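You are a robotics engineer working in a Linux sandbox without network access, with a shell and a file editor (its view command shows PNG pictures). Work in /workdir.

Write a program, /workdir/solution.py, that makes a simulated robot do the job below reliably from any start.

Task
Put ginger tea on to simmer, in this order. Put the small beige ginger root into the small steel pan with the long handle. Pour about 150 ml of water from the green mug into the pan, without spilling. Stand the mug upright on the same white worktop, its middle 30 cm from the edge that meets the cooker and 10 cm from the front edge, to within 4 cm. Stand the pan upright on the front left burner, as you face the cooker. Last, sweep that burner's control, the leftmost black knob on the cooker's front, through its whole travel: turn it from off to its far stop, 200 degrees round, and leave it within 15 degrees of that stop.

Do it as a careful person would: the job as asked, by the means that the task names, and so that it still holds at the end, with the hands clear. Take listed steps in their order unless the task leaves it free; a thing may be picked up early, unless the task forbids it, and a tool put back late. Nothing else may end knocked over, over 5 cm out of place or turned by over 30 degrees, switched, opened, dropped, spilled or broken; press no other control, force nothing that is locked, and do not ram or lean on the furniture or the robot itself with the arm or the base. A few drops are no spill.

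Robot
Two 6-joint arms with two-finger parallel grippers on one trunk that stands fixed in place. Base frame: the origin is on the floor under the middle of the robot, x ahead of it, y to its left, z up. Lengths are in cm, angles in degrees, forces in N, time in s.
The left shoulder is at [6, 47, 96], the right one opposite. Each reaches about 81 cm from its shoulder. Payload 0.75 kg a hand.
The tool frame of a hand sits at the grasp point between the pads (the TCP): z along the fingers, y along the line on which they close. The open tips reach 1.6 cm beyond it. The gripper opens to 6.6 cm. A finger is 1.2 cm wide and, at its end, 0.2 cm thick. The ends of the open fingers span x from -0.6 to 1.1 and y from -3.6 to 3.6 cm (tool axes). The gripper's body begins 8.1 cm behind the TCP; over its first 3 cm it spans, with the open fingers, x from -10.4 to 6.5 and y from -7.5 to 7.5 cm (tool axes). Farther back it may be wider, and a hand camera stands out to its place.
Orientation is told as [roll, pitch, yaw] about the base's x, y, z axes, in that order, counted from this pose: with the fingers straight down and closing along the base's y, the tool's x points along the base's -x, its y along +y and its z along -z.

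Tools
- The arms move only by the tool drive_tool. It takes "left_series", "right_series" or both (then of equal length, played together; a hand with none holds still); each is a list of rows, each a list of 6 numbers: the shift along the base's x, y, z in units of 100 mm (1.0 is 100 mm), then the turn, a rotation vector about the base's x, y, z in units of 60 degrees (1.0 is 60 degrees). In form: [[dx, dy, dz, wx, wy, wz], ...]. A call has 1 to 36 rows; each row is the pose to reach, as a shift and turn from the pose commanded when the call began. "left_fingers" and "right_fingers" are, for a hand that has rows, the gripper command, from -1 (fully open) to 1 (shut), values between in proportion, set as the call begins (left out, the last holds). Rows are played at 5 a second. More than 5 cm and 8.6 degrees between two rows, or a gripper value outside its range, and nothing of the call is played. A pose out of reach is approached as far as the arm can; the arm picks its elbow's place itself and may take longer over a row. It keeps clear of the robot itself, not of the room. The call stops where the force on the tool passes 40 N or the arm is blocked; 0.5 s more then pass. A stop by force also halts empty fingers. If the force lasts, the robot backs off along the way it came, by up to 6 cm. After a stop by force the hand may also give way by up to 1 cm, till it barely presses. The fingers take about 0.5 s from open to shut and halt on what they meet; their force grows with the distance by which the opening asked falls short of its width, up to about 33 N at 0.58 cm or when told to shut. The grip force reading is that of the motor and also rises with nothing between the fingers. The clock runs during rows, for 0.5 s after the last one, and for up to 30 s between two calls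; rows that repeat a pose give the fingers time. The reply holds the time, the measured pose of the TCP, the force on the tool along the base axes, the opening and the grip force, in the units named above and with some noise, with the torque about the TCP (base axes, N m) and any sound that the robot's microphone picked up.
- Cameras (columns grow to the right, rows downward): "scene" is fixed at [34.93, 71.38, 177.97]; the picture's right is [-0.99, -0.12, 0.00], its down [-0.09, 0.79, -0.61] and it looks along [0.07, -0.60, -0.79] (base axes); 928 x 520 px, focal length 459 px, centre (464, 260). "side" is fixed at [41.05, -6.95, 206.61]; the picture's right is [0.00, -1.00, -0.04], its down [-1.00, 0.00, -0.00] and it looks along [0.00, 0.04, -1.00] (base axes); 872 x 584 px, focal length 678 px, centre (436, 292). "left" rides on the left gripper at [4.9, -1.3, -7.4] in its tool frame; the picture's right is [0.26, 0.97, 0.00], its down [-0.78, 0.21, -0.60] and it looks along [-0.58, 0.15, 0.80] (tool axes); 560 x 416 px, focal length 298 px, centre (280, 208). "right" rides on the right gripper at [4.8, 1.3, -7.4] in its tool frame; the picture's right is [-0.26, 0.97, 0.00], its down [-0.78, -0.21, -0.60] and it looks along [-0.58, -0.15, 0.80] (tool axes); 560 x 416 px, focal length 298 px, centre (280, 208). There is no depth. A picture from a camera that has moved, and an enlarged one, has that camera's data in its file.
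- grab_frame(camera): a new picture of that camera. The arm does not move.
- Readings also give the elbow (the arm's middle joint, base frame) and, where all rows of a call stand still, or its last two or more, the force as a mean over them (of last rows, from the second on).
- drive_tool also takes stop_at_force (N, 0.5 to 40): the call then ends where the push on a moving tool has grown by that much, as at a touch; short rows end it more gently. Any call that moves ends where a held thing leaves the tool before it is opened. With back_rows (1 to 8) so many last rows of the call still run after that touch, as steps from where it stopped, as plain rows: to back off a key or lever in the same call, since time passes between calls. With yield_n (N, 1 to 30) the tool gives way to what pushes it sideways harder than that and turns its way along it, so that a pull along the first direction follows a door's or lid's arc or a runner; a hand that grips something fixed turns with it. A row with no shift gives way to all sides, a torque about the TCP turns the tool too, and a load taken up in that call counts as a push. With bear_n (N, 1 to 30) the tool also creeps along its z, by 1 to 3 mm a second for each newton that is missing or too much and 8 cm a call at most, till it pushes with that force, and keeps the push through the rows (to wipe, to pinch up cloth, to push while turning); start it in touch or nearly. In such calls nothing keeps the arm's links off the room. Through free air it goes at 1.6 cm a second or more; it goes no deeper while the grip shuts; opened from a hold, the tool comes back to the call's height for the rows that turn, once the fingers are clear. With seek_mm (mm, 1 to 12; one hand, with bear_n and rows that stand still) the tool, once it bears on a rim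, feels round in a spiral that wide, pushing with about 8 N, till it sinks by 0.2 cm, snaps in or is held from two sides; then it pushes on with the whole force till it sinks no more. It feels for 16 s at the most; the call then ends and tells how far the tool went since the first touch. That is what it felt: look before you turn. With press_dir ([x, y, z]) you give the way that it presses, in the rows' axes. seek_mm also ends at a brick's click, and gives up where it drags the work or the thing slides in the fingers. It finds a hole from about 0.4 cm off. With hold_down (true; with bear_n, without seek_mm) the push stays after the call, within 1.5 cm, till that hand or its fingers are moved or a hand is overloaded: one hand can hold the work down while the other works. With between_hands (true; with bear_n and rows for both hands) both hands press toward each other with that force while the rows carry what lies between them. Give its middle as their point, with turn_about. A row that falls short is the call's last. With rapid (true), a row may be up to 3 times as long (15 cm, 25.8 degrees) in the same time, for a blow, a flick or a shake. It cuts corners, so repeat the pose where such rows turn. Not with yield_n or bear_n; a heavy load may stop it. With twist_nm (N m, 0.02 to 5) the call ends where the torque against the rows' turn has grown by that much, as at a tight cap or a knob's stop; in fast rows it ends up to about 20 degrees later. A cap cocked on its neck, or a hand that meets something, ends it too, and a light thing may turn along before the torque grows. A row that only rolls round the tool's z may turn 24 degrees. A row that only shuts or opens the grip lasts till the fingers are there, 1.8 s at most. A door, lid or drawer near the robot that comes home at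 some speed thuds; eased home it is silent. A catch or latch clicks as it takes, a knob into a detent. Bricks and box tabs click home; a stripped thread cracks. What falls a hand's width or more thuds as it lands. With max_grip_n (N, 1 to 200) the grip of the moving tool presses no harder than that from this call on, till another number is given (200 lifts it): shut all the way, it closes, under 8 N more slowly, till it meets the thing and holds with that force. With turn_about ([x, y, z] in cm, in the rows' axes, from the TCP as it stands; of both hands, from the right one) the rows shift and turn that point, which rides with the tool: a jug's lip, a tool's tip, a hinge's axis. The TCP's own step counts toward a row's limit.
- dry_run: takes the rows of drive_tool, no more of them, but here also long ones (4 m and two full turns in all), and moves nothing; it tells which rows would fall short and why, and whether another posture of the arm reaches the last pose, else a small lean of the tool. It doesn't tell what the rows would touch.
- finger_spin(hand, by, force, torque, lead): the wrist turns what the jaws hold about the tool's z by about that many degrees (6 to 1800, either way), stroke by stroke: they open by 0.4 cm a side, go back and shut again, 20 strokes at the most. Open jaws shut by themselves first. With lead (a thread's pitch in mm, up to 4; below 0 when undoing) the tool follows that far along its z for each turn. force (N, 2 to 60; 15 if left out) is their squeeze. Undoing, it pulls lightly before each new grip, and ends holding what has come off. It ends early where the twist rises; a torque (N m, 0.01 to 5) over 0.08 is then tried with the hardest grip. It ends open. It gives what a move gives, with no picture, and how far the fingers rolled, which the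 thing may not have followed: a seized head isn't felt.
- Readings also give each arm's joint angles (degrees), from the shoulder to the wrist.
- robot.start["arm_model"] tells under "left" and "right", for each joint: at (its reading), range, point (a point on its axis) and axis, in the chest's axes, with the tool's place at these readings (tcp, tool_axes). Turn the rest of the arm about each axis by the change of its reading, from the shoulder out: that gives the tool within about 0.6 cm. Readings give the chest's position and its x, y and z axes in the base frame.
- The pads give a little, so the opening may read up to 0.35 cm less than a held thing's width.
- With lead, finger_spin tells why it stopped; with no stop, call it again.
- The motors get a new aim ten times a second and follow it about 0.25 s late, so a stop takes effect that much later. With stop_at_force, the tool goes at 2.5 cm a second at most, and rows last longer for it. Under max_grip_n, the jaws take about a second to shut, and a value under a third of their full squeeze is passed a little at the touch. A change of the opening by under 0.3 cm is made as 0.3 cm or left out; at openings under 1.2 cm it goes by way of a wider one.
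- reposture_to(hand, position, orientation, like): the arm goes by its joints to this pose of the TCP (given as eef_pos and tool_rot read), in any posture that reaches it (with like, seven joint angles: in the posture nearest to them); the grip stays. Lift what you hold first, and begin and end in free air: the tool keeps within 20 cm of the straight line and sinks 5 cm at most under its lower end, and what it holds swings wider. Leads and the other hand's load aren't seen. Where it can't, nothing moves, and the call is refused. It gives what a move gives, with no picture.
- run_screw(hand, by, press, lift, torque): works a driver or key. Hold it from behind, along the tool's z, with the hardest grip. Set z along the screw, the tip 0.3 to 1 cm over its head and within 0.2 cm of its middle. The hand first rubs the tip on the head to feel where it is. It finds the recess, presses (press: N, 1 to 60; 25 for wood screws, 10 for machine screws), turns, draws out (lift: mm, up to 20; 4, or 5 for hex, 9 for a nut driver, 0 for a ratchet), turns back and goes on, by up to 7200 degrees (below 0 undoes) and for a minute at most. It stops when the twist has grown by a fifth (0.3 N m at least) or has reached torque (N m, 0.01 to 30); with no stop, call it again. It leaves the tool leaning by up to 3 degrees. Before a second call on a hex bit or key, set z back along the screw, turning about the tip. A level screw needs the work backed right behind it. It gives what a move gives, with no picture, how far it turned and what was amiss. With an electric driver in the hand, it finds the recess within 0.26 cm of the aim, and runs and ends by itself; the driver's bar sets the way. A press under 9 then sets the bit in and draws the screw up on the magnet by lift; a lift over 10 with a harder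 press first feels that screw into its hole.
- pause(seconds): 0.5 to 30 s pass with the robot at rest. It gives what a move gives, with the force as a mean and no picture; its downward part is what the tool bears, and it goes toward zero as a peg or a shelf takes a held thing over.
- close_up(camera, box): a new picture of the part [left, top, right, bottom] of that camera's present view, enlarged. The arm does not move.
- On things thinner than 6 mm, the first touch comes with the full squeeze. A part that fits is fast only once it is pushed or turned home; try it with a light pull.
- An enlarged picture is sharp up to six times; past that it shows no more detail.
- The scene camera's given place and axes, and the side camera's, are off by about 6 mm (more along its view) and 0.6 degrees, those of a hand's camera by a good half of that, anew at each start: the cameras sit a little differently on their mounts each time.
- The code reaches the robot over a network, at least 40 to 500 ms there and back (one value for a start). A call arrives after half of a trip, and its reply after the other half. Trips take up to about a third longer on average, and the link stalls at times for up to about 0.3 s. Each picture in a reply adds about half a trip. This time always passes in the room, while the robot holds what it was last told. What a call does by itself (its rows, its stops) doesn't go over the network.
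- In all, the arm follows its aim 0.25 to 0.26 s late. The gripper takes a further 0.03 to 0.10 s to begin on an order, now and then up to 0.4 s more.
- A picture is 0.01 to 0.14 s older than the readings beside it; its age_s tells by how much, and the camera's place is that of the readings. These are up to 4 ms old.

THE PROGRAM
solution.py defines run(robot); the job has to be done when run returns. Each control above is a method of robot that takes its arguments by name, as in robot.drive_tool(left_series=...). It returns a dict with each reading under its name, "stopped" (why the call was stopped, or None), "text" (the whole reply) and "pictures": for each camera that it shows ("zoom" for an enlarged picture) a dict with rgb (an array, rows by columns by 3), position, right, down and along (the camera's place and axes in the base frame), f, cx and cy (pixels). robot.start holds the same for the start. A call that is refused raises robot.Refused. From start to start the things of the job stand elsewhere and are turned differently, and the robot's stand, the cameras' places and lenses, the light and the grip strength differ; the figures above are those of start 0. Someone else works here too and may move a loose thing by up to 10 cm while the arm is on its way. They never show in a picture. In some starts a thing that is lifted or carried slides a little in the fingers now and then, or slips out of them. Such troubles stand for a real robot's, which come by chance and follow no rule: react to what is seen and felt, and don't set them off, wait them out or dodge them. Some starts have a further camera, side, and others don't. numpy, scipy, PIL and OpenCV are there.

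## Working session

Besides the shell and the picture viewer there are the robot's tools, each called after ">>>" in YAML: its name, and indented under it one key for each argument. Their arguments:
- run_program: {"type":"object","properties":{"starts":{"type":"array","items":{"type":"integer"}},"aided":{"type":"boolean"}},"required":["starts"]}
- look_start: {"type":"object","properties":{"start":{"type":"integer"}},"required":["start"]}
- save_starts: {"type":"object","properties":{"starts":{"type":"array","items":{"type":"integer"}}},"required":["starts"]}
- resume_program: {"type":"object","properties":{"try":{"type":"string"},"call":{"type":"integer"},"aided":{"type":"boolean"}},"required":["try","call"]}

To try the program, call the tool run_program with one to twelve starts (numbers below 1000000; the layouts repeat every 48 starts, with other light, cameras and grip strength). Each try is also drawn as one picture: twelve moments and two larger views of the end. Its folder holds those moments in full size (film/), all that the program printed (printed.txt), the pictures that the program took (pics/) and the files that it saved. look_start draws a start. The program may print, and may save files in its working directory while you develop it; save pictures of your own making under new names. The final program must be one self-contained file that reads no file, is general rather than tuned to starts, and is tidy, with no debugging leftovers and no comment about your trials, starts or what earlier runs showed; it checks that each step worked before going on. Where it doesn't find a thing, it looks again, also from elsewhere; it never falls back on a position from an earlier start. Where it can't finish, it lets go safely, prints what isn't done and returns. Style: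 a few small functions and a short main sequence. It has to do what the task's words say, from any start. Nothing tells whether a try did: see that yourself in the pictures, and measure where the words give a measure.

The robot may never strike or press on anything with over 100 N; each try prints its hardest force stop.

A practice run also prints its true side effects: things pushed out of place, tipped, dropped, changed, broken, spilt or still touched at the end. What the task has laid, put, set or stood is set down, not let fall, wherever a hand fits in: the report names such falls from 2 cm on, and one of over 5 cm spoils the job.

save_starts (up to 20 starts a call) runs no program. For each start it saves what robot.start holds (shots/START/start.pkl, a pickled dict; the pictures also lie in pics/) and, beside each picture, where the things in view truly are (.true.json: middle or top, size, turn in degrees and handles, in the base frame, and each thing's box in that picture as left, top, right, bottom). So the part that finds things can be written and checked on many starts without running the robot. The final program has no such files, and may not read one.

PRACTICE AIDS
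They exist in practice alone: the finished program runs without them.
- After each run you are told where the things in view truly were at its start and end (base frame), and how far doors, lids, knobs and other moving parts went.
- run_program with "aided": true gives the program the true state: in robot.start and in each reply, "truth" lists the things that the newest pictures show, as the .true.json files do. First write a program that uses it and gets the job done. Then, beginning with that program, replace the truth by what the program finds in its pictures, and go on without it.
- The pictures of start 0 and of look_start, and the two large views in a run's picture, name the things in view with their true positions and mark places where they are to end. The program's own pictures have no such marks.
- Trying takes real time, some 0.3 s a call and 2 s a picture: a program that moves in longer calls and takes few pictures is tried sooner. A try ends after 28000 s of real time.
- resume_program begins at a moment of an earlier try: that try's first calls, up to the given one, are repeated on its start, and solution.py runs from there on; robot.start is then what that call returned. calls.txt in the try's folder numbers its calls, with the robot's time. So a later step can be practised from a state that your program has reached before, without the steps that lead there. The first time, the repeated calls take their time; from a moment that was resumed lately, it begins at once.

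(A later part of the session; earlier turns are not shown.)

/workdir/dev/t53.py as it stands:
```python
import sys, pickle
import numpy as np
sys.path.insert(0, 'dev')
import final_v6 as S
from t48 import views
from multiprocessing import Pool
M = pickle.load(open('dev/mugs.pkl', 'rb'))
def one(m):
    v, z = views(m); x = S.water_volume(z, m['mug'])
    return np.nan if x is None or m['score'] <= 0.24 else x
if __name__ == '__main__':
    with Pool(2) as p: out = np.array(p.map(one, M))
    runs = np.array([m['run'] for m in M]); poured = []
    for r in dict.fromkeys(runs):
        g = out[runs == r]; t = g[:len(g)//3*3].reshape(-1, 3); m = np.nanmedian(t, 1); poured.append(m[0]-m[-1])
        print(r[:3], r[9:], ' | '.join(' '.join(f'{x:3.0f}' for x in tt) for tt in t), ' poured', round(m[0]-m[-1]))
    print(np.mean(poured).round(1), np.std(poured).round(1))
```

>>> run_program:
  starts: [33601,33605,33606,33612,33622,33623,33636,33638,33641,33643,33644,33647]

```text
start 33601: the program ran to its end; ended at 445 s after 228 calls; force stops 0; side effects: none; picture: runs/099_start33601/film.png
truly, at the start (base frame, cm): ginger root middle [33.5, -2.9, 92.4], turned 70.0 degrees; milk pan middle [51.9, 1.9, 96.3], turned -125.0 degrees; mug middle [38.4, 12.9, 96.1], turned 150.0 degrees; left worktop top [44.0, 23.0, 91.4], turned -90.0 degrees; front left ring top [46.5, -26.5, 94.6], turned -90.0 degrees; front left knob middle [26.8, -22.9, 85.3], turned to 0.0 degrees (shut 0.0, open 200.0); back right knob middle [26.8, -60.0, 85.3], turned to 0.0 degrees (shut 0.0, open 200.0); back left knob middle [26.8, -34.0, 85.3], turned to 0.0 degrees (shut 0.0, open 200.0); burner cap middle [46.5, -67.5, 92.7], turned -90.0 degrees; burner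 cap middle [46.5, -26.5, 92.7], turned -90.0 degrees; right hob grate middle [58.2, -64.6, 92.7], turned -90.0 degrees; front right knob middle [26.8, -71.1, 85.3], turned to 0.0 degrees (shut 0.0, open 200.0); left hob grate middle [58.2, -29.4, 92.7], turned -90.0 degrees; orange middle [64.9, 29.8, 98.0], turned -54.0 degrees; orange middle [70.2, 35.9, 99.2], turned -110.0 degrees
truly, at the end (base frame, cm): ginger root middle [45.2, -24.2, 96.1], turned 147.0 degrees; milk pan middle [40.9, -31.4, 99.5], turned -122.0 degrees; mug middle [40.8, 20.9, 96.1], turned 159.0 degrees; left worktop top [44.0, 23.0, 91.4], turned -90.0 degrees; front left ring top [46.5, -26.5, 94.6], turned -90.0 degrees; front left knob middle [26.8, -22.9, 85.3], turned to 200.0 degrees (shut 0.0, open 200.0); back right knob middle [26.8, -60.0, 85.3], turned to 0.0 degrees (shut 0.0, open 200.0); back left knob middle [26.8, -34.0, 85.3], turned to 0.0 degrees (shut 0.0, open 200.0); burner cap middle [46.5, -67.5, 92.7], turned -90.0 degrees; burner cap middle [46.5, -26.5, 92.7], turned -90.0 degrees; front right knob middle [26.8, -71.1, 85.3], turned to 0.0 degrees (shut 0.0, open 200.0); right hob grate middle [58.2, -64.6, 92.7], turned -90.0 degrees; left hob grate middle [58.2, -29.3, 92.7], turned -90.0 degrees; orange middle [64.9, 29.8, 98.0], turned -54.0 degrees
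truly, parts that move: front left knob turns from 0 (shut) to 200 (open) degrees: 0 at the start, 0 to 200 on the way, 200 at the end; back right knob turns from 0 (shut) to 200 (open) degrees: 0 at the start, 0 to 0 on the way, 0 at the end; back left knob turns from 0 (shut) to 200 (open) degrees: 0 at the start, 0 to 0 on the way, 0 at the end; front right knob turns from 0 (shut) to 200 (open) degrees: 0 at the start, 0 to 0 on the way, 0 at the end; utensil drawer slides from 0 (shut) to 400 (open) mm: 0 at the start, 0 to 0 on the way, 0 at the end; oven door turns from 0 (shut) to 88 (open) degrees: -0 at the start, -0 to -0 on the way, -0 at the end
Done.

start 33605: the program ran to its end; ended at 401 s after 233 calls; force stops 0; side effects: none; picture: runs/099_start33605/film.png
truly, at the start (base frame, cm): ginger root middle [33.6, 6.4, 92.4], turned -105.0 degrees; milk pan middle [51.9, 11.9, 96.3], turned -125.0 degrees; mug middle [38.4, 22.9, 96.1], turned 150.0 degrees; left worktop top [44.0, 33.0, 91.4], turned -90.0 degrees; front left ring top [46.5, -16.5, 94.6], turned -90.0 degrees; front left knob middle [26.8, -12.9, 85.3], turned to 0.0 degrees (shut 0.0, open 200.0); burner cap middle [46.5, -57.5, 92.7], turned -90.0 degrees; back right knob middle [26.8, -50.0, 85.3], turned to 0.0 degrees (shut 0.0, open 200.0); front right knob middle [26.8, -61.1, 85.3], turned to 0.0 degrees (shut 0.0, open 200.0); right hob grate middle [58.2, -54.6, 92.7], turned -90.0 degrees; back left knob middle [26.8, -24.0, 85.3], turned to 0.0 degrees (shut 0.0, open 200.0); pink gerbera middle [71.2, 8.6, 115.6], turned -90.0 degrees; burner cap middle [46.5, -16.5, 92.7], turned -90.0 degrees; pink gerbera middle [71.4, 13.8, 115.3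], turned -90.0 degrees; apple middle [65.5, 25.2, 97.5], turned -104.0 degrees; left hob grate middle [58.2, -19.4, 92.7], turned -90.0 degrees
truly, at the end (base frame, cm): ginger root middle [46.1, -15.4, 96.1], turned -26.0 degrees; milk pan middle [42.0, -21.9, 99.5], turned -125.0 degrees; mug middle [40.6, 31.9, 96.1], turned 158.0 degrees; left worktop top [44.0, 33.0, 91.4], turned -90.0 degrees; front left ring top [46.5, -16.5, 94.6], turned -90.0 degrees; front left knob middle [26.8, -12.9, 85.3], turned to 200.0 degrees (shut 0.0, open 200.0); back right knob middle [26.8, -50.0, 85.3], turned to 0.0 degrees (shut 0.0, open 200.0); burner cap middle [46.5, -57.5, 92.7], turned -90.0 degrees; front right knob middle [26.8, -61.1, 85.3], turned to 0.0 degrees (shut 0.0, open 200.0); right hob grate middle [58.2, -54.6, 92.7], turned -90.0 degrees; back left knob middle [26.8, -24.0, 85.3], turned to 0.0 degrees (shut 0.0, open 200.0); orange middle [64.9, 39.8, 98.0], turned -54.0 degrees; burner cap middle [46.5, -16.5, 92.7], turned -90.0 degrees
truly, parts that move: front left knob turns from 0 (shut) to 200 (open) degrees: 0 at the start, 0 to 200 on the way, 200 at the end; back right knob turns from 0 (shut) to 200 (open) degrees: 0 at the start, 0 to 0 on the way, 0 at the end; front right knob turns from 0 (shut) to 200 (open) degrees: 0 at the start, 0 to 0 on the way, 0 at the end; back left knob turns from 0 (shut) to 200 (open) degrees: 0 at the start, 0 to 0 on the way, 0 at the end; utensil drawer slides from 0 (shut) to 400 (open) mm: 0 at the start, 0 to 0 on the way, 0 at the end; oven door turns from 0 (shut) to 88 (open) degrees: -0 at the start, -0 to -0 on the way, -0 at the end
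Done.

start 33606: the program ran to its end; ended at 366 s after 226 calls; force stops 0; side effects: ginger root was let fall 3 cm into its place; picture: runs/099_start33606/film.png
truly, at the start (base frame, cm): ginger root middle [34.6, -10.2, 92.4], turned 92.0 degrees; milk pan middle [51.9, -8.1, 96.3], turned -125.0 degrees; mug middle [38.4, 2.9, 96.1], turned 150.0 degrees; left worktop top [44.0, 13.0, 91.4], turned -90.0 degrees; front left ring top [46.5, -36.5, 94.6], turned -90.0 degrees; front left knob middle [26.8, -32.9, 85.3], turned to 0.0 degrees (shut 0.0, open 200.0); burner cap middle [46.5, -36.5, 92.7], turned -90.0 degrees; pink gerbera middle [71.2, -11.4, 115.6], turned -90.0 degrees; back left knob middle [26.8, -44.0, 85.3], turned to 0.0 degrees (shut 0.0, open 200.0)
truly, at the end (base frame, cm): ginger root middle [45.8, -36.1, 96.1], turned 129.0 degrees; milk pan middle [41.6, -42.5, 99.5], turned -125.0 degrees; mug middle [40.6, 11.9, 96.1], turned 137.0 degrees; left worktop top [44.0, 13.0, 91.4], turned -90.0 degrees; front left ring top [46.5, -36.5, 94.6], turned -90.0 degrees; front left knob middle [26.8, -32.9, 85.3], turned to 199.9 degrees (shut 0.0, open 200.0); back left knob middle [26.8, -44.0, 85.3], turned to 0.0 degrees (shut 0.0, open 200.0); burner cap middle [46.5, -36.5, 92.7], turned -90.0 degrees; left hob grate middle [58.2, -39.3, 92.7], turned -90.0 degrees; back right knob middle [26.8, -70.0, 85.3], turned to 0.0 degrees (shut 0.0, open 200.0); burner cap middle [46.5, -77.5, 92.7], turned -90.0 degrees
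truly, parts that move: front left knob turns from 0 (shut) to 200 (open) degrees: 0 at the start, 0 to 200 on the way, 199.9 at the end; back left knob turns from 0 (shut) to 200 (open) degrees: 0 at the start, 0 to 0 on the way, 0 at the end; back right knob turns from 0 (shut) to 200 (open) degrees: 0 at the start, 0 to 0 on the way, 0 at the end; utensil drawer slides from 0 (shut) to 400 (open) mm: 0 at the start, 0 to 0 on the way, 0 at the end; front right knob turns from 0 (shut) to 200 (open) degrees: 0 at the start, 0 to 0 on the way, 0 at the end; oven door turns from 0 (shut) to 88 (open) degrees: -0 at the start, -0 to -0 on the way, -0 at the end
Done.

start 33612: the program ran to its end; ended at 422 s after 258 calls; force stops 1, the hardest at 40 N; side effects: none; picture: runs/099_start33612/film.png
truly, at the start (base frame, cm): ginger root middle [33.8, 6.8, 92.4], turned 82.0 degrees; milk pan middle [51.9, 11.9, 96.3], turned -125.0 degrees; mug middle [38.4, 22.9, 96.1], turned 150.0 degrees; left worktop top [44.0, 33.0, 91.4], turned -90.0 degrees; front left ring top [46.5, -16.5, 94.6], turned -90.0 degrees; front left knob middle [26.8, -12.9, 85.3], turned to 0.0 degrees (shut 0.0, open 200.0); burner cap middle [46.5, -57.5, 92.7], turned -90.0 degrees; back right knob middle [26.8, -50.0, 85.3], turned to 0.0 degrees (shut 0.0, open 200.0); front right knob middle [26.8, -61.1, 85.3], turned to 0.0 degrees (shut 0.0, open 200.0); right hob grate middle [58.2, -54.6, 92.7], turned -90.0 degrees; back left knob middle [26.8, -24.0, 85.3], turned to 0.0 degrees (shut 0.0, open 200.0); pink gerbera middle [71.2, 8.6, 115.6], turned -90.0 degrees; burner cap middle [46.5, -16.5, 92.7], turned -90.0 degrees; pink gerbera middle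 [71.4, 13.8, 115.3], turned -90.0 degrees; apple middle [65.5, 25.2, 97.5], turned -104.0 degrees; left hob grate middle [58.2, -19.4, 92.7], turned -90.0 degrees
truly, at the end (base frame, cm): ginger root middle [47.0, -14.3, 96.1], turned 153.0 degrees; milk pan middle [40.8, -22.1, 99.5], turned -125.0 degrees; mug middle [41.0, 31.7, 96.1], turned 151.0 degrees; left worktop top [44.0, 33.0, 91.4], turned -90.0 degrees; front left ring top [46.6, -16.2, 94.6], turned -90.0 degrees; front left knob middle [26.8, -12.9, 85.3], turned to 200.0 degrees (shut 0.0, open 200.0); back right knob middle [26.8, -50.0, 85.3], turned to 0.0 degrees (shut 0.0, open 200.0); burner cap middle [46.5, -57.5, 92.7], turned -90.0 degrees; front right knob middle [26.8, -61.1, 85.3], turned to 0.0 degrees (shut 0.0, open 200.0); right hob grate middle [58.2, -54.6, 92.7], turned -90.0 degrees; back left knob middle [26.8, -24.0, 85.3], turned to 0.0 degrees (shut 0.0, open 200.0); orange middle [64.9, 39.9, 98.0], turned -54.0 degrees; burner cap middle [46.5, -16.5, 92.7], turned -90.0 degrees
truly, parts that move: front left knob turns from 0 (shut) to 200 (open) degrees: 0 at the start, 0 to 200 on the way, 200 at the end; back right knob turns from 0 (shut) to 200 (open) degrees: 0 at the start, 0 to 0 on the way, 0 at the end; front right knob turns from 0 (shut) to 200 (open) degrees: 0 at the start, 0 to 0 on the way, 0 at the end; back left knob turns from 0 (shut) to 200 (open) degrees: 0 at the start, 0 to 0 on the way, 0 at the end; utensil drawer slides from 0 (shut) to 400 (open) mm: 0 at the start, 0 to 0 on the way, 0 at the end; oven door turns from 0 (shut) to 88 (open) degrees: -0 at the start, -0 to -0 on the way, -0 at the end
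Setback: the pan isn't between the fingers
Done.

start 33622: the program ran to its end; ended at 467 s after 247 calls; force stops 0; side effects: ginger root was let fall 4 cm into its place; picture: runs/099_start33622/film.png
truly, at the start (base frame, cm): ginger root middle [43.7, 1.2, 92.4], turned -77.0 degrees; milk pan middle [61.9, 1.9, 96.3], turned -125.0 degrees; mug middle [48.4, 12.9, 96.1], turned 150.0 degrees; left worktop top [54.0, 23.0, 91.4], turned -90.0 degrees; front left ring top [56.5, -26.5, 94.6], turned -90.0 degrees; front left knob middle [36.8, -22.9, 85.3], turned to 0.0 degrees (shut 0.0, open 200.0); back right knob middle [36.8, -60.0, 85.3], turned to 0.0 degrees (shut 0.0, open 200.0); back left knob middle [36.8, -34.0, 85.3], turned to 0.0 degrees (shut 0.0, open 200.0); front right knob middle [36.8, -71.1, 85.3], turned to 0.0 degrees (shut 0.0, open 200.0); burner cap middle [56.5, -67.5, 92.7], turned -90.0 degrees; burner cap middle [56.5, -26.5, 92.7], turned -90.0 degrees
truly, at the end (base frame, cm): ginger root middle [56.3, -25.8, 96.1], turned -23.0 degrees; milk pan middle [51.8, -31.1, 99.5], turned -126.0 degrees; mug middle [50.5, 21.3, 96.1], turned 158.0 degrees; left worktop top [54.0, 23.0, 91.4], turned -90.0 degrees; front left ring top [56.5, -26.5, 94.6], turned -90.0 degrees; front left knob middle [36.8, -22.9, 85.3], turned to 200.0 degrees (shut 0.0, open 200.0); back right knob middle [36.8, -60.0, 85.3], turned to 0.0 degrees (shut 0.0, open 200.0); back left knob middle [36.8, -34.0, 85.3], turned to 0.0 degrees (shut 0.0, open 200.0); front right knob middle [36.8, -71.1, 85.3], turned to 0.0 degrees (shut 0.0, open 200.0); burner cap middle [56.5, -67.5, 92.7], turned -90.0 degrees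; burner cap middle [56.5, -26.5, 92.7], turned -90.0 degrees
truly, parts that move: front left knob turns from 0 (shut) to 200 (open) degrees: 0 at the start, 0 to 200 on the way, 200 at the end; back right knob turns from 0 (shut) to 200 (open) degrees: 0 at the start, 0 to 0 on the way, 0 at the end; back left knob turns from 0 (shut) to 200 (open) degrees: 0 at the start, 0 to 0 on the way, 0 at the end; front right knob turns from 0 (shut) to 200 (open) degrees: 0 at the start, 0 to 0 on the way, 0 at the end; utensil drawer slides from 0 (shut) to 400 (open) mm: 0 at the start, 0 to 0 on the way, 0 at the end; oven door turns from 0 (shut) to 88 (open) degrees: -0 at the start, -0 to -0 on the way, -0 at the end
Done.

start 33623: the program ran to its end; ended at 372 s after 219 calls; force stops 0; side effects: none; picture: runs/099_start33623/film.png
truly, at the start (base frame, cm): ginger root middle [33.2, 16.6, 92.4], turned -69.0 degrees; milk pan middle [51.9, 16.9, 96.3], turned -125.0 degrees; mug middle [38.4, 27.9, 96.1], turned 150.0 degrees; left worktop top [44.0, 38.0, 91.4], turned -90.0 degrees; front left ring top [46.5, -11.5, 94.6], turned -90.0 degrees; front left knob middle [26.8, -7.9, 85.3], turned to 0.0 degrees (shut 0.0, open 200.0); burner cap middle [46.5, -52.5, 92.7], turned -90.0 degrees; back right knob middle [26.8, -45.0, 85.3], turned to 0.0 degrees (shut 0.0, open 200.0); front right knob middle [26.8, -56.1, 85.3], turned to 0.0 degrees (shut 0.0, open 200.0); right hob grate middle [58.2, -49.6, 92.7], turned -90.0 degrees; pink gerbera middle [71.2, 13.6, 115.6], turned -90.0 degrees; back left knob middle [26.8, -19.0, 85.3], turned to 0.0 degrees (shut 0.0, open 200.0); pink gerbera middle [71.4, 18.8, 115.3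], turned -90.0 degrees; apple middle [65.5, 30.2, 97.5], turned -104.0 degrees
truly, at the end (base frame, cm): ginger root middle [47.3, -11.6, 96.1], turned -35.0 degrees; milk pan middle [42.5, -17.8, 99.5], turned -131.0 degrees; mug middle [39.5, 35.3, 96.1], turned 159.0 degrees; left worktop top [44.0, 38.0, 91.4], turned -90.0 degrees; front left ring top [46.5, -11.5, 94.6], turned -90.0 degrees; front left knob middle [26.8, -7.9, 85.3], turned to 200.0 degrees (shut 0.0, open 200.0); burner cap middle [46.5, -52.5, 92.7], turned -90.0 degrees; back right knob middle [26.8, -45.0, 85.3], turned to 0.0 degrees (shut 0.0, open 200.0); front right knob middle [26.8, -56.1, 85.3], turned to 0.0 degrees (shut 0.0, open 200.0); right hob grate middle [58.2, -49.6, 92.7], turned -90.0 degrees; back left knob middle [26.8, -19.0, 85.3], turned to 0.0 degrees (shut 0.0, open 200.0); orange middle [64.9, 44.8, 98.0], turned -54.0 degrees
truly, parts that move: front left knob turns from 0 (shut) to 200 (open) degrees: 0 at the start, 0 to 200 on the way, 200 at the end; back right knob turns from 0 (shut) to 200 (open) degrees: 0 at the start, 0 to 0 on the way, 0 at the end; front right knob turns from 0 (shut) to 200 (open) degrees: 0 at the start, 0 to 0 on the way, 0 at the end; back left knob turns from 0 (shut) to 200 (open) degrees: 0 at the start, 0 to 0 on the way, 0 at the end; utensil drawer slides from 0 (shut) to 400 (open) mm: 0 at the start, 0 to 0 on the way, 0 at the end; oven door turns from 0 (shut) to 88 (open) degrees: -0 at the start, -0 to -0 on the way, -0 at the end
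Done.

start 33636: the program ran to its end; ended at 501 s after 265 calls; force stops 0; side effects: ginger root was let fall 4 cm into its place; picture: runs/099_start33636/film.png
truly, at the start (base frame, cm): ginger root middle [43.8, -1.8, 92.4], turned -97.0 degrees; milk pan middle [61.9, 1.9, 96.3], turned -125.0 degrees; mug middle [48.4, 12.9, 96.1], turned 150.0 degrees; left worktop top [54.0, 23.0, 91.4], turned -90.0 degrees; front left ring top [56.5, -26.5, 94.6], turned -90.0 degrees; front left knob middle [36.8, -22.9, 85.3], turned to 0.0 degrees (shut 0.0, open 200.0); back left knob middle [36.8, -34.0, 85.3], turned to 0.0 degrees (shut 0.0, open 200.0); back right knob middle [36.8, -60.0, 85.3], turned to 0.0 degrees (shut 0.0, open 200.0); front right knob middle [36.8, -71.1, 85.3], turned to 0.0 degrees (shut 0.0, open 200.0); burner cap middle [56.5, -26.5, 92.7], turned -90.0 degrees; burner cap middle [56.5, -67.5, 92.7], turned -90.0 degrees
truly, at the end (base frame, cm): ginger root middle [55.8, -26.7, 96.1], turned -46.0 degrees; milk pan middle [51.2, -32.6, 99.5], turned -127.0 degrees; mug middle [50.6, 21.6, 96.1], turned 156.0 degrees; left worktop top [54.0, 23.0, 91.4], turned -90.0 degrees; front left ring top [56.5, -26.5, 94.6], turned -90.0 degrees; front left knob middle [36.8, -22.9, 85.3], turned to 200.0 degrees (shut 0.0, open 200.0); back left knob middle [36.8, -34.0, 85.3], turned to 0.0 degrees (shut 0.0, open 200.0); back right knob middle [36.8, -60.0, 85.3], turned to 0.0 degrees (shut 0.0, open 200.0); front right knob middle [36.8, -71.1, 85.3], turned to 0.0 degrees (shut 0.0, open 200.0); burner cap middle [56.5, -26.5, 92.7], turned -90.0 degrees; burner cap middle [56.5, -67.5, 92.7],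 turned -90.0 degrees
truly, parts that move: front left knob turns from 0 (shut) to 200 (open) degrees: 0 at the start, 0 to 200 on the way, 200 at the end; back left knob turns from 0 (shut) to 200 (open) degrees: 0 at the start, 0 to 0 on the way, 0 at the end; back right knob turns from 0 (shut) to 200 (open) degrees: 0 at the start, 0 to 0 on the way, 0 at the end; front right knob turns from 0 (shut) to 200 (open) degrees: 0 at the start, 0 to 0 on the way, 0 at the end; utensil drawer slides from 0 (shut) to 400 (open) mm: 0 at the start, 0 to 0 on the way, 0 at the end; oven door turns from 0 (shut) to 88 (open) degrees: -0 at the start, -0 to -0 on the way, -0 at the end
Setback: the ginger isn't between the fingers
Done.

start 33638: the program ran to its end; ended at 379 s after 234 calls; force stops 0; side effects: none; picture: runs/099_start33638/film.png
truly, at the start (base frame, cm): ginger root middle [38.5, 11.1, 92.4], turned 111.0 degrees; milk pan middle [56.9, 16.9, 96.3], turned -125.0 degrees; mug middle [43.4, 27.9, 96.1], turned 150.0 degrees; left worktop top [49.0, 38.0, 91.4], turned -90.0 degrees; front left ring top [51.5, -11.5, 94.6], turned -90.0 degrees; front left knob middle [31.8, -7.9, 85.3], turned to 0.0 degrees (shut 0.0, open 200.0); back right knob middle [31.8, -45.0, 85.3], turned to 0.0 degrees (shut 0.0, open 200.0); front right knob middle [31.8, -56.1, 85.3], turned to 0.0 degrees (shut 0.0, open 200.0); burner cap middle [51.5, -52.5, 92.7], turned -90.0 degrees; right hob grate middle [63.2, -49.6, 92.7], turned -90.0 degrees; back left knob middle [31.8, -19.0, 85.3], turned to 0.0 degrees (shut 0.0, open 200.0)
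truly, at the end (base frame, cm): ginger root middle [52.4, -10.3, 96.1], turned 156.0 degrees; milk pan middle [46.4, -17.6, 99.5], turned -127.0 degrees; mug middle [45.6, 36.0, 96.1], turned 152.0 degrees; left worktop top [49.0, 38.0, 91.4], turned -90.0 degrees; front left ring top [51.5, -11.5, 94.6], turned -90.0 degrees; front left knob middle [31.8, -7.9, 85.3], turned to 200.0 degrees (shut 0.0, open 200.0); back right knob middle [31.8, -45.0, 85.3], turned to 0.0 degrees (shut 0.0, open 200.0); front right knob middle [31.8, -56.1, 85.3], turned to 0.0 degrees (shut 0.0, open 200.0); burner cap middle [51.5, -52.5, 92.7], turned -90.0 degrees; right hob grate middle [63.2, -49.6, 92.7], turned -90.0 degrees; back left knob middle [31.8, -19.0, 85.3], turned to 0.0 degrees (shut 0.0, open 200.0)
truly, parts that move: front left knob turns from 0 (shut) to 200 (open) degrees: 0 at the start, 0 to 200 on the way, 200 at the end; back right knob turns from 0 (shut) to 200 (open) degrees: 0 at the start, 0 to 0 on the way, 0 at the end; front right knob turns from 0 (shut) to 200 (open) degrees: 0 at the start, 0 to 0 on the way, 0 at the end; back left knob turns from 0 (shut) to 200 (open) degrees: 0 at the start, 0 to 0 on the way, 0 at the end; utensil drawer slides from 0 (shut) to 400 (open) mm: 0 at the start, 0 to 0 on the way, 0 at the end; oven door turns from 0 (shut) to 88 (open) degrees: -0 at the start, -0 to -0 on the way, -0 at the end
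Done.

start 33641: the program ran to its end; ended at 364 s after 244 calls; force stops 0; side effects: none; picture: runs/099_start33641/film.png
truly, at the start (base frame, cm): ginger root middle [38.7, 9.1, 92.4], turned 117.0 degrees; milk pan middle [56.9, 16.9, 96.3], turned -125.0 degrees; mug middle [43.4, 27.9, 96.1], turned 150.0 degrees; left worktop top [49.0, 38.0, 91.4], turned -90.0 degrees; front left ring top [51.5, -11.5, 94.6], turned -90.0 degrees; front left knob middle [31.8, -7.9, 85.3], turned to 0.0 degrees (shut 0.0, open 200.0); back right knob middle [31.8, -45.0, 85.3], turned to 0.0 degrees (shut 0.0, open 200.0); front right knob middle [31.8, -56.1, 85.3], turned to 0.0 degrees (shut 0.0, open 200.0); burner cap middle [51.5, -52.5, 92.7], turned -90.0 degrees; right hob grate middle [63.2, -49.6, 92.7], turned -90.0 degrees; back left knob middle [31.8, -19.0, 85.3], turned to 0.0 degrees (shut 0.0, open 200.0)
truly, at the end (base frame, cm): ginger root middle [51.3, -10.9, 96.1], turned 149.0 degrees; milk pan middle [46.5, -17.8, 99.5], turned -126.0 degrees; mug middle [45.2, 36.3, 96.1], turned 158.0 degrees; left worktop top [49.0, 38.0, 91.4], turned -90.0 degrees; front left ring top [51.5, -11.5, 94.6], turned -90.0 degrees; front left knob middle [31.8, -7.9, 85.3], turned to 199.7 degrees (shut 0.0, open 200.0); back right knob middle [31.8, -45.0, 85.3], turned to 0.0 degrees (shut 0.0, open 200.0); front right knob middle [31.8, -56.1, 85.3], turned to 0.0 degrees (shut 0.0, open 200.0); burner cap middle [51.5, -52.5, 92.7], turned -90.0 degrees; right hob grate middle [63.2, -49.6, 92.7], turned -90.0 degrees; back left knob middle [31.8, -19.0, 85.3], turned to 0.0 degrees (shut 0.0, open 200.0)
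truly, parts that move: front left knob turns from 0 (shut) to 200 (open) degrees: 0 at the start, 0 to 200 on the way, 199.7 at the end; back right knob turns from 0 (shut) to 200 (open) degrees: 0 at the start, 0 to 0 on the way, 0 at the end; front right knob turns from 0 (shut) to 200 (open) degrees: 0 at the start, 0 to 0 on the way, 0 at the end; back left knob turns from 0 (shut) to 200 (open) degrees: 0 at the start, 0 to 0 on the way, 0 at the end; utensil drawer slides from 0 (shut) to 400 (open) mm: 0 at the start, 0 to 0 on the way, 0 at the end; oven door turns from 0 (shut) to 88 (open) degrees: -0 at the start, -0 to -0 on the way, -0 at the end
Done.

start 33643: the program ran to its end; ended at 353 s after 231 calls; force stops 0; side effects: none; picture: runs/099_start33643/film.png
truly, at the start (base frame, cm): ginger root middle [33.3, 4.2, 92.4], turned -112.0 degrees; milk pan middle [51.9, 6.9, 96.3], turned -125.0 degrees; mug middle [38.4, 17.9, 96.1], turned 150.0 degrees; left worktop top [44.0, 28.0, 91.4], turned -90.0 degrees; front left ring top [46.5, -21.5, 94.6], turned -90.0 degrees; front left knob middle [26.8, -17.9, 85.3], turned to 0.0 degrees (shut 0.0, open 200.0); back right knob middle [26.8, -55.0, 85.3], turned to 0.0 degrees (shut 0.0, open 200.0); burner cap middle [46.5, -62.5, 92.7], turned -90.0 degrees; back left knob middle [26.8, -29.0, 85.3], turned to 0.0 degrees (shut 0.0, open 200.0); front right knob middle [26.8, -66.1, 85.3], turned to 0.0 degrees (shut 0.0, open 200.0); right hob grate middle [58.2, -59.6, 92.7], turned -90.0 degrees; burner cap middle [46.5, -21.5, 92.7], turned -90.0 degrees; left hob grate middle [58.2, -24.4, 92.7], turned -90.0 degrees; pink gerbera middle [71.2, 3.6, 115.6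], turned -90.0 degrees
truly, at the end (base frame, cm): ginger root middle [45.0, -20.7, 96.1], turned -35.0 degrees; milk pan middle [41.4, -27.6, 99.5], turned -125.0 degrees; mug middle [40.4, 25.8, 96.1], turned 158.0 degrees; left worktop top [44.0, 28.0, 91.4], turned -90.0 degrees; front left ring top [46.5, -21.5, 94.6], turned -90.0 degrees; front left knob middle [26.8, -17.9, 85.3], turned to 200.0 degrees (shut 0.0, open 200.0); back right knob middle [26.8, -55.0, 85.3], turned to 0.0 degrees (shut 0.0, open 200.0); burner cap middle [46.5, -62.5, 92.7], turned -90.0 degrees; back left knob middle [26.8, -29.0, 85.3], turned to 0.0 degrees (shut 0.0, open 200.0); front right knob middle [26.8, -66.1, 85.3], turned to 0.0 degrees (shut 0.0, open 200.0); right hob grate middle [58.2, -59.6, 92.7], turned -90.0 degrees; burner cap middle [46.5, -21.5, 92.7], turned -90.0 degrees; left hob grate middle [58.2, -24.3, 92.7], turned -90.0 degrees; orange middle [64.9, 34.8, 98.0], turned -54.0 degrees
truly, parts that move: front left knob turns from 0 (shut) to 200 (open) degrees: 0 at the start, 0 to 200 on the way, 200 at the end; back right knob turns from 0 (shut) to 200 (open) degrees: 0 at the start, 0 to 0 on the way, 0 at the end; back left knob turns from 0 (shut) to 200 (open) degrees: 0 at the start, 0 to 0 on the way, 0 at the end; front right knob turns from 0 (shut) to 200 (open) degrees: 0 at the start, 0 to 0 on the way, 0 at the end; utensil drawer slides from 0 (shut) to 400 (open) mm: 0 at the start, 0 to 0 on the way, 0 at the end; oven door turns from 0 (shut) to 88 (open) degrees: -0 at the start, -0 to -0 on the way, -0 at the end
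Done.

start 33644: the program ran to its end; ended at 445 s after 288 calls; force stops 0; side effects: none; picture: runs/099_start33644/film.png
truly, at the start (base frame, cm): ginger root middle [39.4, 4.0, 92.4], turned 102.0 degrees; milk pan middle [56.9, 11.9, 96.3], turned -125.0 degrees; mug middle [43.4, 22.9, 96.1], turned 150.0 degrees; left worktop top [49.0, 33.0, 91.4], turned -90.0 degrees; front left ring top [51.5, -16.5, 94.6], turned -90.0 degrees; front left knob middle [31.8, -12.9, 85.3], turned to 0.0 degrees (shut 0.0, open 200.0); back right knob middle [31.8, -50.0, 85.3], turned to 0.0 degrees (shut 0.0, open 200.0); burner cap middle [51.5, -57.5, 92.7], turned -90.0 degrees; front right knob middle [31.8, -61.1, 85.3], turned to 0.0 degrees (shut 0.0, open 200.0); back left knob middle [31.8, -24.0, 85.3], turned to 0.0 degrees (shut 0.0, open 200.0); right hob grate middle [63.2, -54.6, 92.7], turned -90.0 degrees; burner cap middle [51.5, -16.5, 92.7], turned -90.0 degrees
truly, at the end (base frame, cm): ginger root middle [50.7, -15.1, 96.1], turned 150.0 degrees; milk pan middle [46.5, -22.6, 99.5], turned -124.0 degrees; mug middle [45.3, 31.2, 96.1], turned 156.0 degrees; left worktop top [49.0, 33.0, 91.4], turned -90.0 degrees; front left ring top [51.5, -16.5, 94.6], turned -90.0 degrees; front left knob middle [31.8, -12.9, 85.3], turned to 200.0 degrees (shut 0.0, open 200.0); back right knob middle [31.8, -50.0, 85.3], turned to 0.0 degrees (shut 0.0, open 200.0); front right knob middle [31.8, -61.1, 85.3], turned to 0.0 degrees (shut 0.0, open 200.0); burner cap middle [51.5, -57.5, 92.7], turned -90.0 degrees; back left knob middle [31.8, -24.0, 85.3], turned to 0.0 degrees (shut 0.0, open 200.0); right hob grate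 middle [63.2, -54.6, 92.7], turned -90.0 degrees
truly, parts that move: front left knob turns from 0 (shut) to 200 (open) degrees: 0 at the start, 0 to 200 on the way, 200 at the end; back right knob turns from 0 (shut) to 200 (open) degrees: 0 at the start, 0 to 0 on the way, 0 at the end; front right knob turns from 0 (shut) to 200 (open) degrees: 0 at the start, 0 to 0 on the way, 0 at the end; back left knob turns from 0 (shut) to 200 (open) degrees: 0 at the start, 0 to 0 on the way, 0 at the end; utensil drawer slides from 0 (shut) to 400 (open) mm: 0 at the start, 0 to 0 on the way, 0 at the end; oven door turns from 0 (shut) to 88 (open) degrees: -0 at the start, -0 to -0 on the way, -0 at the end
Setback: the ginger isn't between the fingers
Setback: the ginger isn't between the fingers
Done.

start 33647: the program ran to its end; ended at 386 s after 229 calls; force stops 0; side effects: none; picture: runs/099_start33647/film.png
truly, at the start (base frame, cm): ginger root middle [33.9, 7.7, 92.4], turned -114.0 degrees; milk pan middle [51.9, 11.9, 96.3], turned -125.0 degrees; mug middle [38.4, 22.9, 96.1], turned 150.0 degrees; left worktop top [44.0, 33.0, 91.4], turned -90.0 degrees; front left ring top [46.5, -16.5, 94.6], turned -90.0 degrees; front left knob middle [26.8, -12.9, 85.3], turned to 0.0 degrees (shut 0.0, open 200.0); burner cap middle [46.5, -57.5, 92.7], turned -90.0 degrees; back right knob middle [26.8, -50.0, 85.3], turned to 0.0 degrees (shut 0.0, open 200.0); front right knob middle [26.8, -61.1, 85.3], turned to 0.0 degrees (shut 0.0, open 200.0); right hob grate middle [58.2, -54.6, 92.7], turned -90.0 degrees; back left knob middle [26.8, -24.0, 85.3], turned to 0.0 degrees (shut 0.0, open 200.0); burner cap middle [46.5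, -16.5, 92.7], turned -90.0 degrees; left hob grate middle [58.2, -19.4, 92.7], turned -90.0 degrees; pink gerbera middle [71.2, 8.6, 115.6], turned -90.0 degrees; apple middle [65.5, 25.2, 97.5], turned -104.0 degrees
truly, at the end (base frame, cm): ginger root middle [47.2, -16.2, 96.1], turned -32.0 degrees; milk pan middle [43.1, -22.4, 99.5], turned -128.0 degrees; mug middle [40.9, 32.8, 96.1], turned 142.0 degrees; left worktop top [44.0, 33.0, 91.4], turned -90.0 degrees; front left ring top [46.5, -16.5, 94.6], turned -90.0 degrees; front left knob middle [26.8, -12.9, 85.3], turned to 200.0 degrees (shut 0.0, open 200.0); back right knob middle [26.8, -50.0, 85.3], turned to 0.0 degrees (shut 0.0, open 200.0); burner cap middle [46.5, -57.5, 92.7], turned -90.0 degrees; front right knob middle [26.8, -61.1, 85.3], turned to 0.0 degrees (shut 0.0, open 200.0); right hob grate middle [58.2, -54.6, 92.7], turned -90.0 degrees; back left knob middle [26.8, -24.0, 85.3], turned to 0.0 degrees (shut 0.0, open 200.0); orange middle [64.9, 39.8, 98.0], turned -54.0 degrees; burner cap middle [46.5, -16.5, 92.7], turned -90.0 degrees; left hob grate middle [58.2, -19.3, 92.7], turned -90.0 degrees
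truly, parts that move: front left knob turns from 0 (shut) to 200 (open) degrees: 0 at the start, 0 to 200 on the way, 200 at the end; back right knob turns from 0 (shut) to 200 (open) degrees: 0 at the start, 0 to 0 on the way, 0 at the end; front right knob turns from 0 (shut) to 200 (open) degrees: 0 at the start, 0 to 0 on the way, 0 at the end; back left knob turns from 0 (shut) to 200 (open) degrees: 0 at the start, 0 to 0 on the way, 0 at the end; utensil drawer slides from 0 (shut) to 400 (open) mm: 0 at the start, 0 to 0 on the way, 0 at the end; oven door turns from 0 (shut) to 88 (open) degrees: -0 at the start, -0 to -0 on the way, -0 at the end
Done.
```

```bash
cd /workdir && cmp solution.py dev/final_v6.py && echo same && OMP_NUM_THREADS=1 python3 dev/t48.py 099 && OMP_NUM_THREADS=1 python3 dev/t53.py
```

```text
same
72
72
099 33601 208 202 202 |  57  57  57  poured 145
099 33605 214 211 210 |  66  64  68  poured 146
099 33606 203 201 197 |  49  50  52  poured 151
099 33612 208 201 201 |  46  46  47  poured 155
099 33622 203 199 199 |  44  44  44  poured 155
099 33623 206 205 204 |  60  58  57  poured 148
099 33636 215 211 208 |  58  58 nan  poured 153
099 33638 201 201 201 |  48  48  45  poured 154
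099 33641 205 205 204 |  64  60  57  poured 145
099 33643 227 221 215 |  60  56  57  poured 163
099 33644 199 199 198 |  52  51  51  poured 148
099 33647 209 208 207 |  61  59  58  poured 149
151.0 5.1
```

View /workdir/runs/099_start33612/film.png

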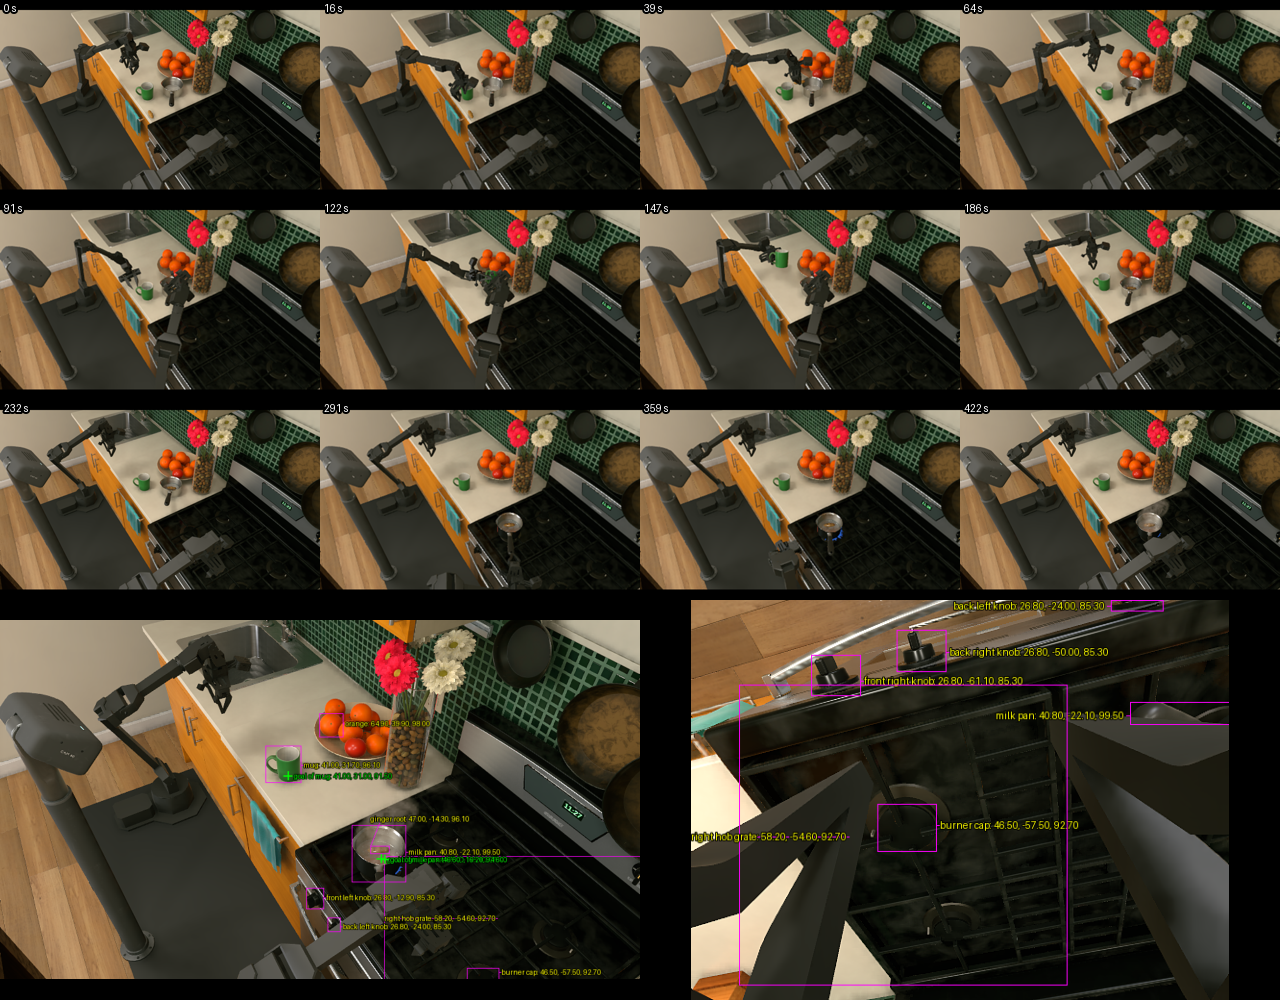

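```bash
cd /workdir && cat runs/099_start33612/printed.txt && grep -n "" runs/099_start33612/calls.txt | cut -c1-220 | sed -n 1,400p | awk 'NR>90 && NR<190'; ls runs/099_start33612 runs/099_start33612/pics | head -100
```

```text
Setback: the pan isn't between the fingers
Done.
91:91 152.6 s drive_tool
92:92 153.9 s drive_tool
93:93 156.7 s drive_tool
94:94 158.7 s drive_tool
95:95 160.8 s drive_tool
96:96 163.3 s drive_tool
97:97 165.4 s drive_tool
98:98 167.4 s drive_tool
99:99 169.3 s drive_tool
100:100 172.0 s reposture_to
101:101 173.1 s drive_tool
102:102 173.3 s grab_frame
103:103 174.7 s close_up
104:104 176.1 s reposture_to
105:105 177.2 s drive_tool
106:106 177.3 s grab_frame
107:107 179.3 s close_up
108:108 180.7 s reposture_to
109:109 181.8 s drive_tool
110:110 182.0 s grab_frame
111:111 183.5 s close_up
112:112 186.0 s reposture_to
113:113 187.1 s drive_tool
114:114 188.5 s reposture_to
115:115 189.6 s drive_tool
116:116 191.4 s reposture_to
117:117 192.6 s drive_tool
118:118 192.7 s grab_frame
119:119 195.0 s reposture_to
120:120 196.1 s drive_tool
121:121 197.2 s drive_tool
122:122 198.3 s drive_tool
123:123 198.4 s grab_frame
124:124 203.1 s drive_tool
125:125 204.6 s drive_tool
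126:126 205.9 s drive_tool
127:127 206.1 s grab_frame
128:128 207.9 s drive_tool
129:129 209.1 s drive_tool
130:130 211.3 s drive_tool
131:131 212.4 s drive_tool
132:132 213.5 s drive_tool
133:133 214.6 s drive_tool
134:134 215.9 s drive_tool
135:135 217.7 s drive_tool
136:136 220.4 s drive_tool
137:137 222.3 s drive_tool
138:138 224.6 s drive_tool
139:139 226.1 s drive_tool
140:140 227.8 s drive_tool
141:141 230.6 s reposture_to
142:142 231.7 s drive_tool
143:143 231.9 s grab_frame
144:144 232.2 s close_up
145:145 235.3 s reposture_to
146:146 236.4 s drive_tool
147:147 236.6 s grab_frame
148:148 238.9 s reposture_to
149:149 240.1 s drive_tool
150:150 241.2 s drive_tool
151:151 241.4 s grab_frame
152:152 246.0 s drive_tool
153:153 247.7 s drive_tool
154:154 249.0 s drive_tool
155:155 250.1 s drive_tool
156:156 251.2 s drive_tool
157:157 251.4 s grab_frame
158:158 253.1 s drive_tool
159:159 254.4 s drive_tool
160:160 255.3 s drive_tool
161:161 256.4 s drive_tool
162:162 258.7 s drive_tool
163:163 260.0 s drive_tool
164:164 261.7 s drive_tool
165:165 264.4 s drive_tool
166:166 266.5 s drive_tool
167:167 268.8 s drive_tool
168:168 271.5 s drive_tool
169:169 276.4 s drive_tool
170:170 277.7 s drive_tool
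171:171 279.6 s drive_tool
172:172 280.7 s drive_tool
173:173 283.4 s drive_tool
174:174 285.3 s drive_tool
175:175 287.0 s drive_tool
176:176 289.7 s drive_tool
177:177 291.0 s drive_tool
178:178 292.3 s drive_tool
179:179 295.1 s reposture_to
180:180 296.2 s drive_tool
181:181 296.4 s grab_frame
182:182 298.8 s reposture_to
183:183 301.1 s drive_tool
184:184 302.1 s drive_tool
185:185 303.3 s drive_tool
186:186 303.4 s grab_frame
187:187 305.7 s drive_tool
188:188 307.2 s drive_tool
189:189 308.3 s drive_tool
runs/099_start33612:
calls.txt
film
film.png
pics
printed.txt
solution.py

runs/099_start33612/pics:
000_left.json
000_left.png
000_right.json
000_right.png
000_scene.json
000_scene.png
000_side.json
000_side.png
003_scene.json
003_scene.png
004_zoom.json
004_zoom.png
007_left.json
007_left.png
011_scene.json
011_scene.png
012_zoom.json
012_zoom.png
016_left.json
016_left.png
021_left.json
021_left.png
035_left.json
035_left.png
052_left.json
052_left.png
056_left.json
056_left.png
057_zoom.json
057_zoom.png
061_left.json
061_left.png
062_zoom.json
062_zoom.png
065_left.json
065_left.png
066_zoom.json
066_zoom.png
070_right.json
070_right.png
075_left.json
075_left.png
078_left.json
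078_left.png
087_right.json
087_right.png
088_zoom.json
088_zoom.png
092_right.json
092_right.png
093_zoom.json
093_zoom.png
095_right.json
095_right.png
096_zoom.json
096_zoom.png
099_right.json
099_right.png
100_zoom.json
100_zoom.png
106_right.json
106_right.png
107_zoom.json
107_zoom.png
125_left.json
125_left.png
126_zoom.json
126_zoom.png
130_left.json
130_left.png
131_zoom.json
131_zoom.png
134_left.json
134_left.png
135_zoom.json
135_zoom.png
143_right.json
143_right.png
149_right.json
149_right.png
153_right.json
153_right.png
171_scene.json
171_scene.png
172_zoom.json
172_zoom.png
175_right.json
175_right.png
179_right.json
179_right.png
186_right.json
```

```bash
cd /workdir && ls src && wc -l src/* && cat src/z_main.py
```

```text
a_geom.py
b_view.py
c_models.py
d_arm.py
e_find.py
f_kitchen.py
g_ginger.py
h_mug.py
i_pan.py
k_knob.py
z_main.py
   91 src/a_geom.py
  252 src/b_view.py
  144 src/c_models.py
  278 src/d_arm.py
   38 src/e_find.py
  105 src/f_kitchen.py
   93 src/g_ginger.py
  223 src/h_mug.py
  134 src/i_pan.py
   66 src/k_knob.py
   42 src/z_main.py
 1466 total


# ---------------------------------------------------------------- the job

def clear_hands(kitchen):
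    for hand in (kitchen.left, kitchen.right):
        for _ in range(3):
            try:
                hand.withdraw()
                break
            except Exception as trouble:
                print(f"Setback: {trouble}")


def attempt(kitchen, step, things):
    """Tries a step a few times. Whatever goes wrong, the hands withdraw, and these things are sought anew."""
    for number in range(6):
        try:
            sought = list(filter(kitchen.on_worktop, things))
            if number and sought:
                kitchen.locate(*sought)
            step(kitchen)
            return True
        except Exception as trouble:
            print(f"Setback: {trouble}")
            if not isinstance(trouble, Setback): import traceback; builtins.print(traceback.format_exc()[-700:])  #dbg
            clear_hands(kitchen)
    return False


def run(robot):
    START.update(robot.start)  #dbg
    kitchen = Kitchen(robot)
    steps = [("finding the things", Kitchen.survey, ()),
             ("the ginger into the pan", put_ginger, (MUG, PAN)),
             ("the water into the pan and the mug to its place", add_water, (MUG, PAN)),
             ("the pan onto the burner", put_pan, (PAN,)),
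             ("the knob to its far stop", turn_knob, ())]
    while steps and attempt(kitchen, *steps[0][1:]):
        steps.pop(0)
    clear_hands(kitchen)
    print("Not done: " + "; ".join(step[0] for step in steps) if steps else "Done.")
```

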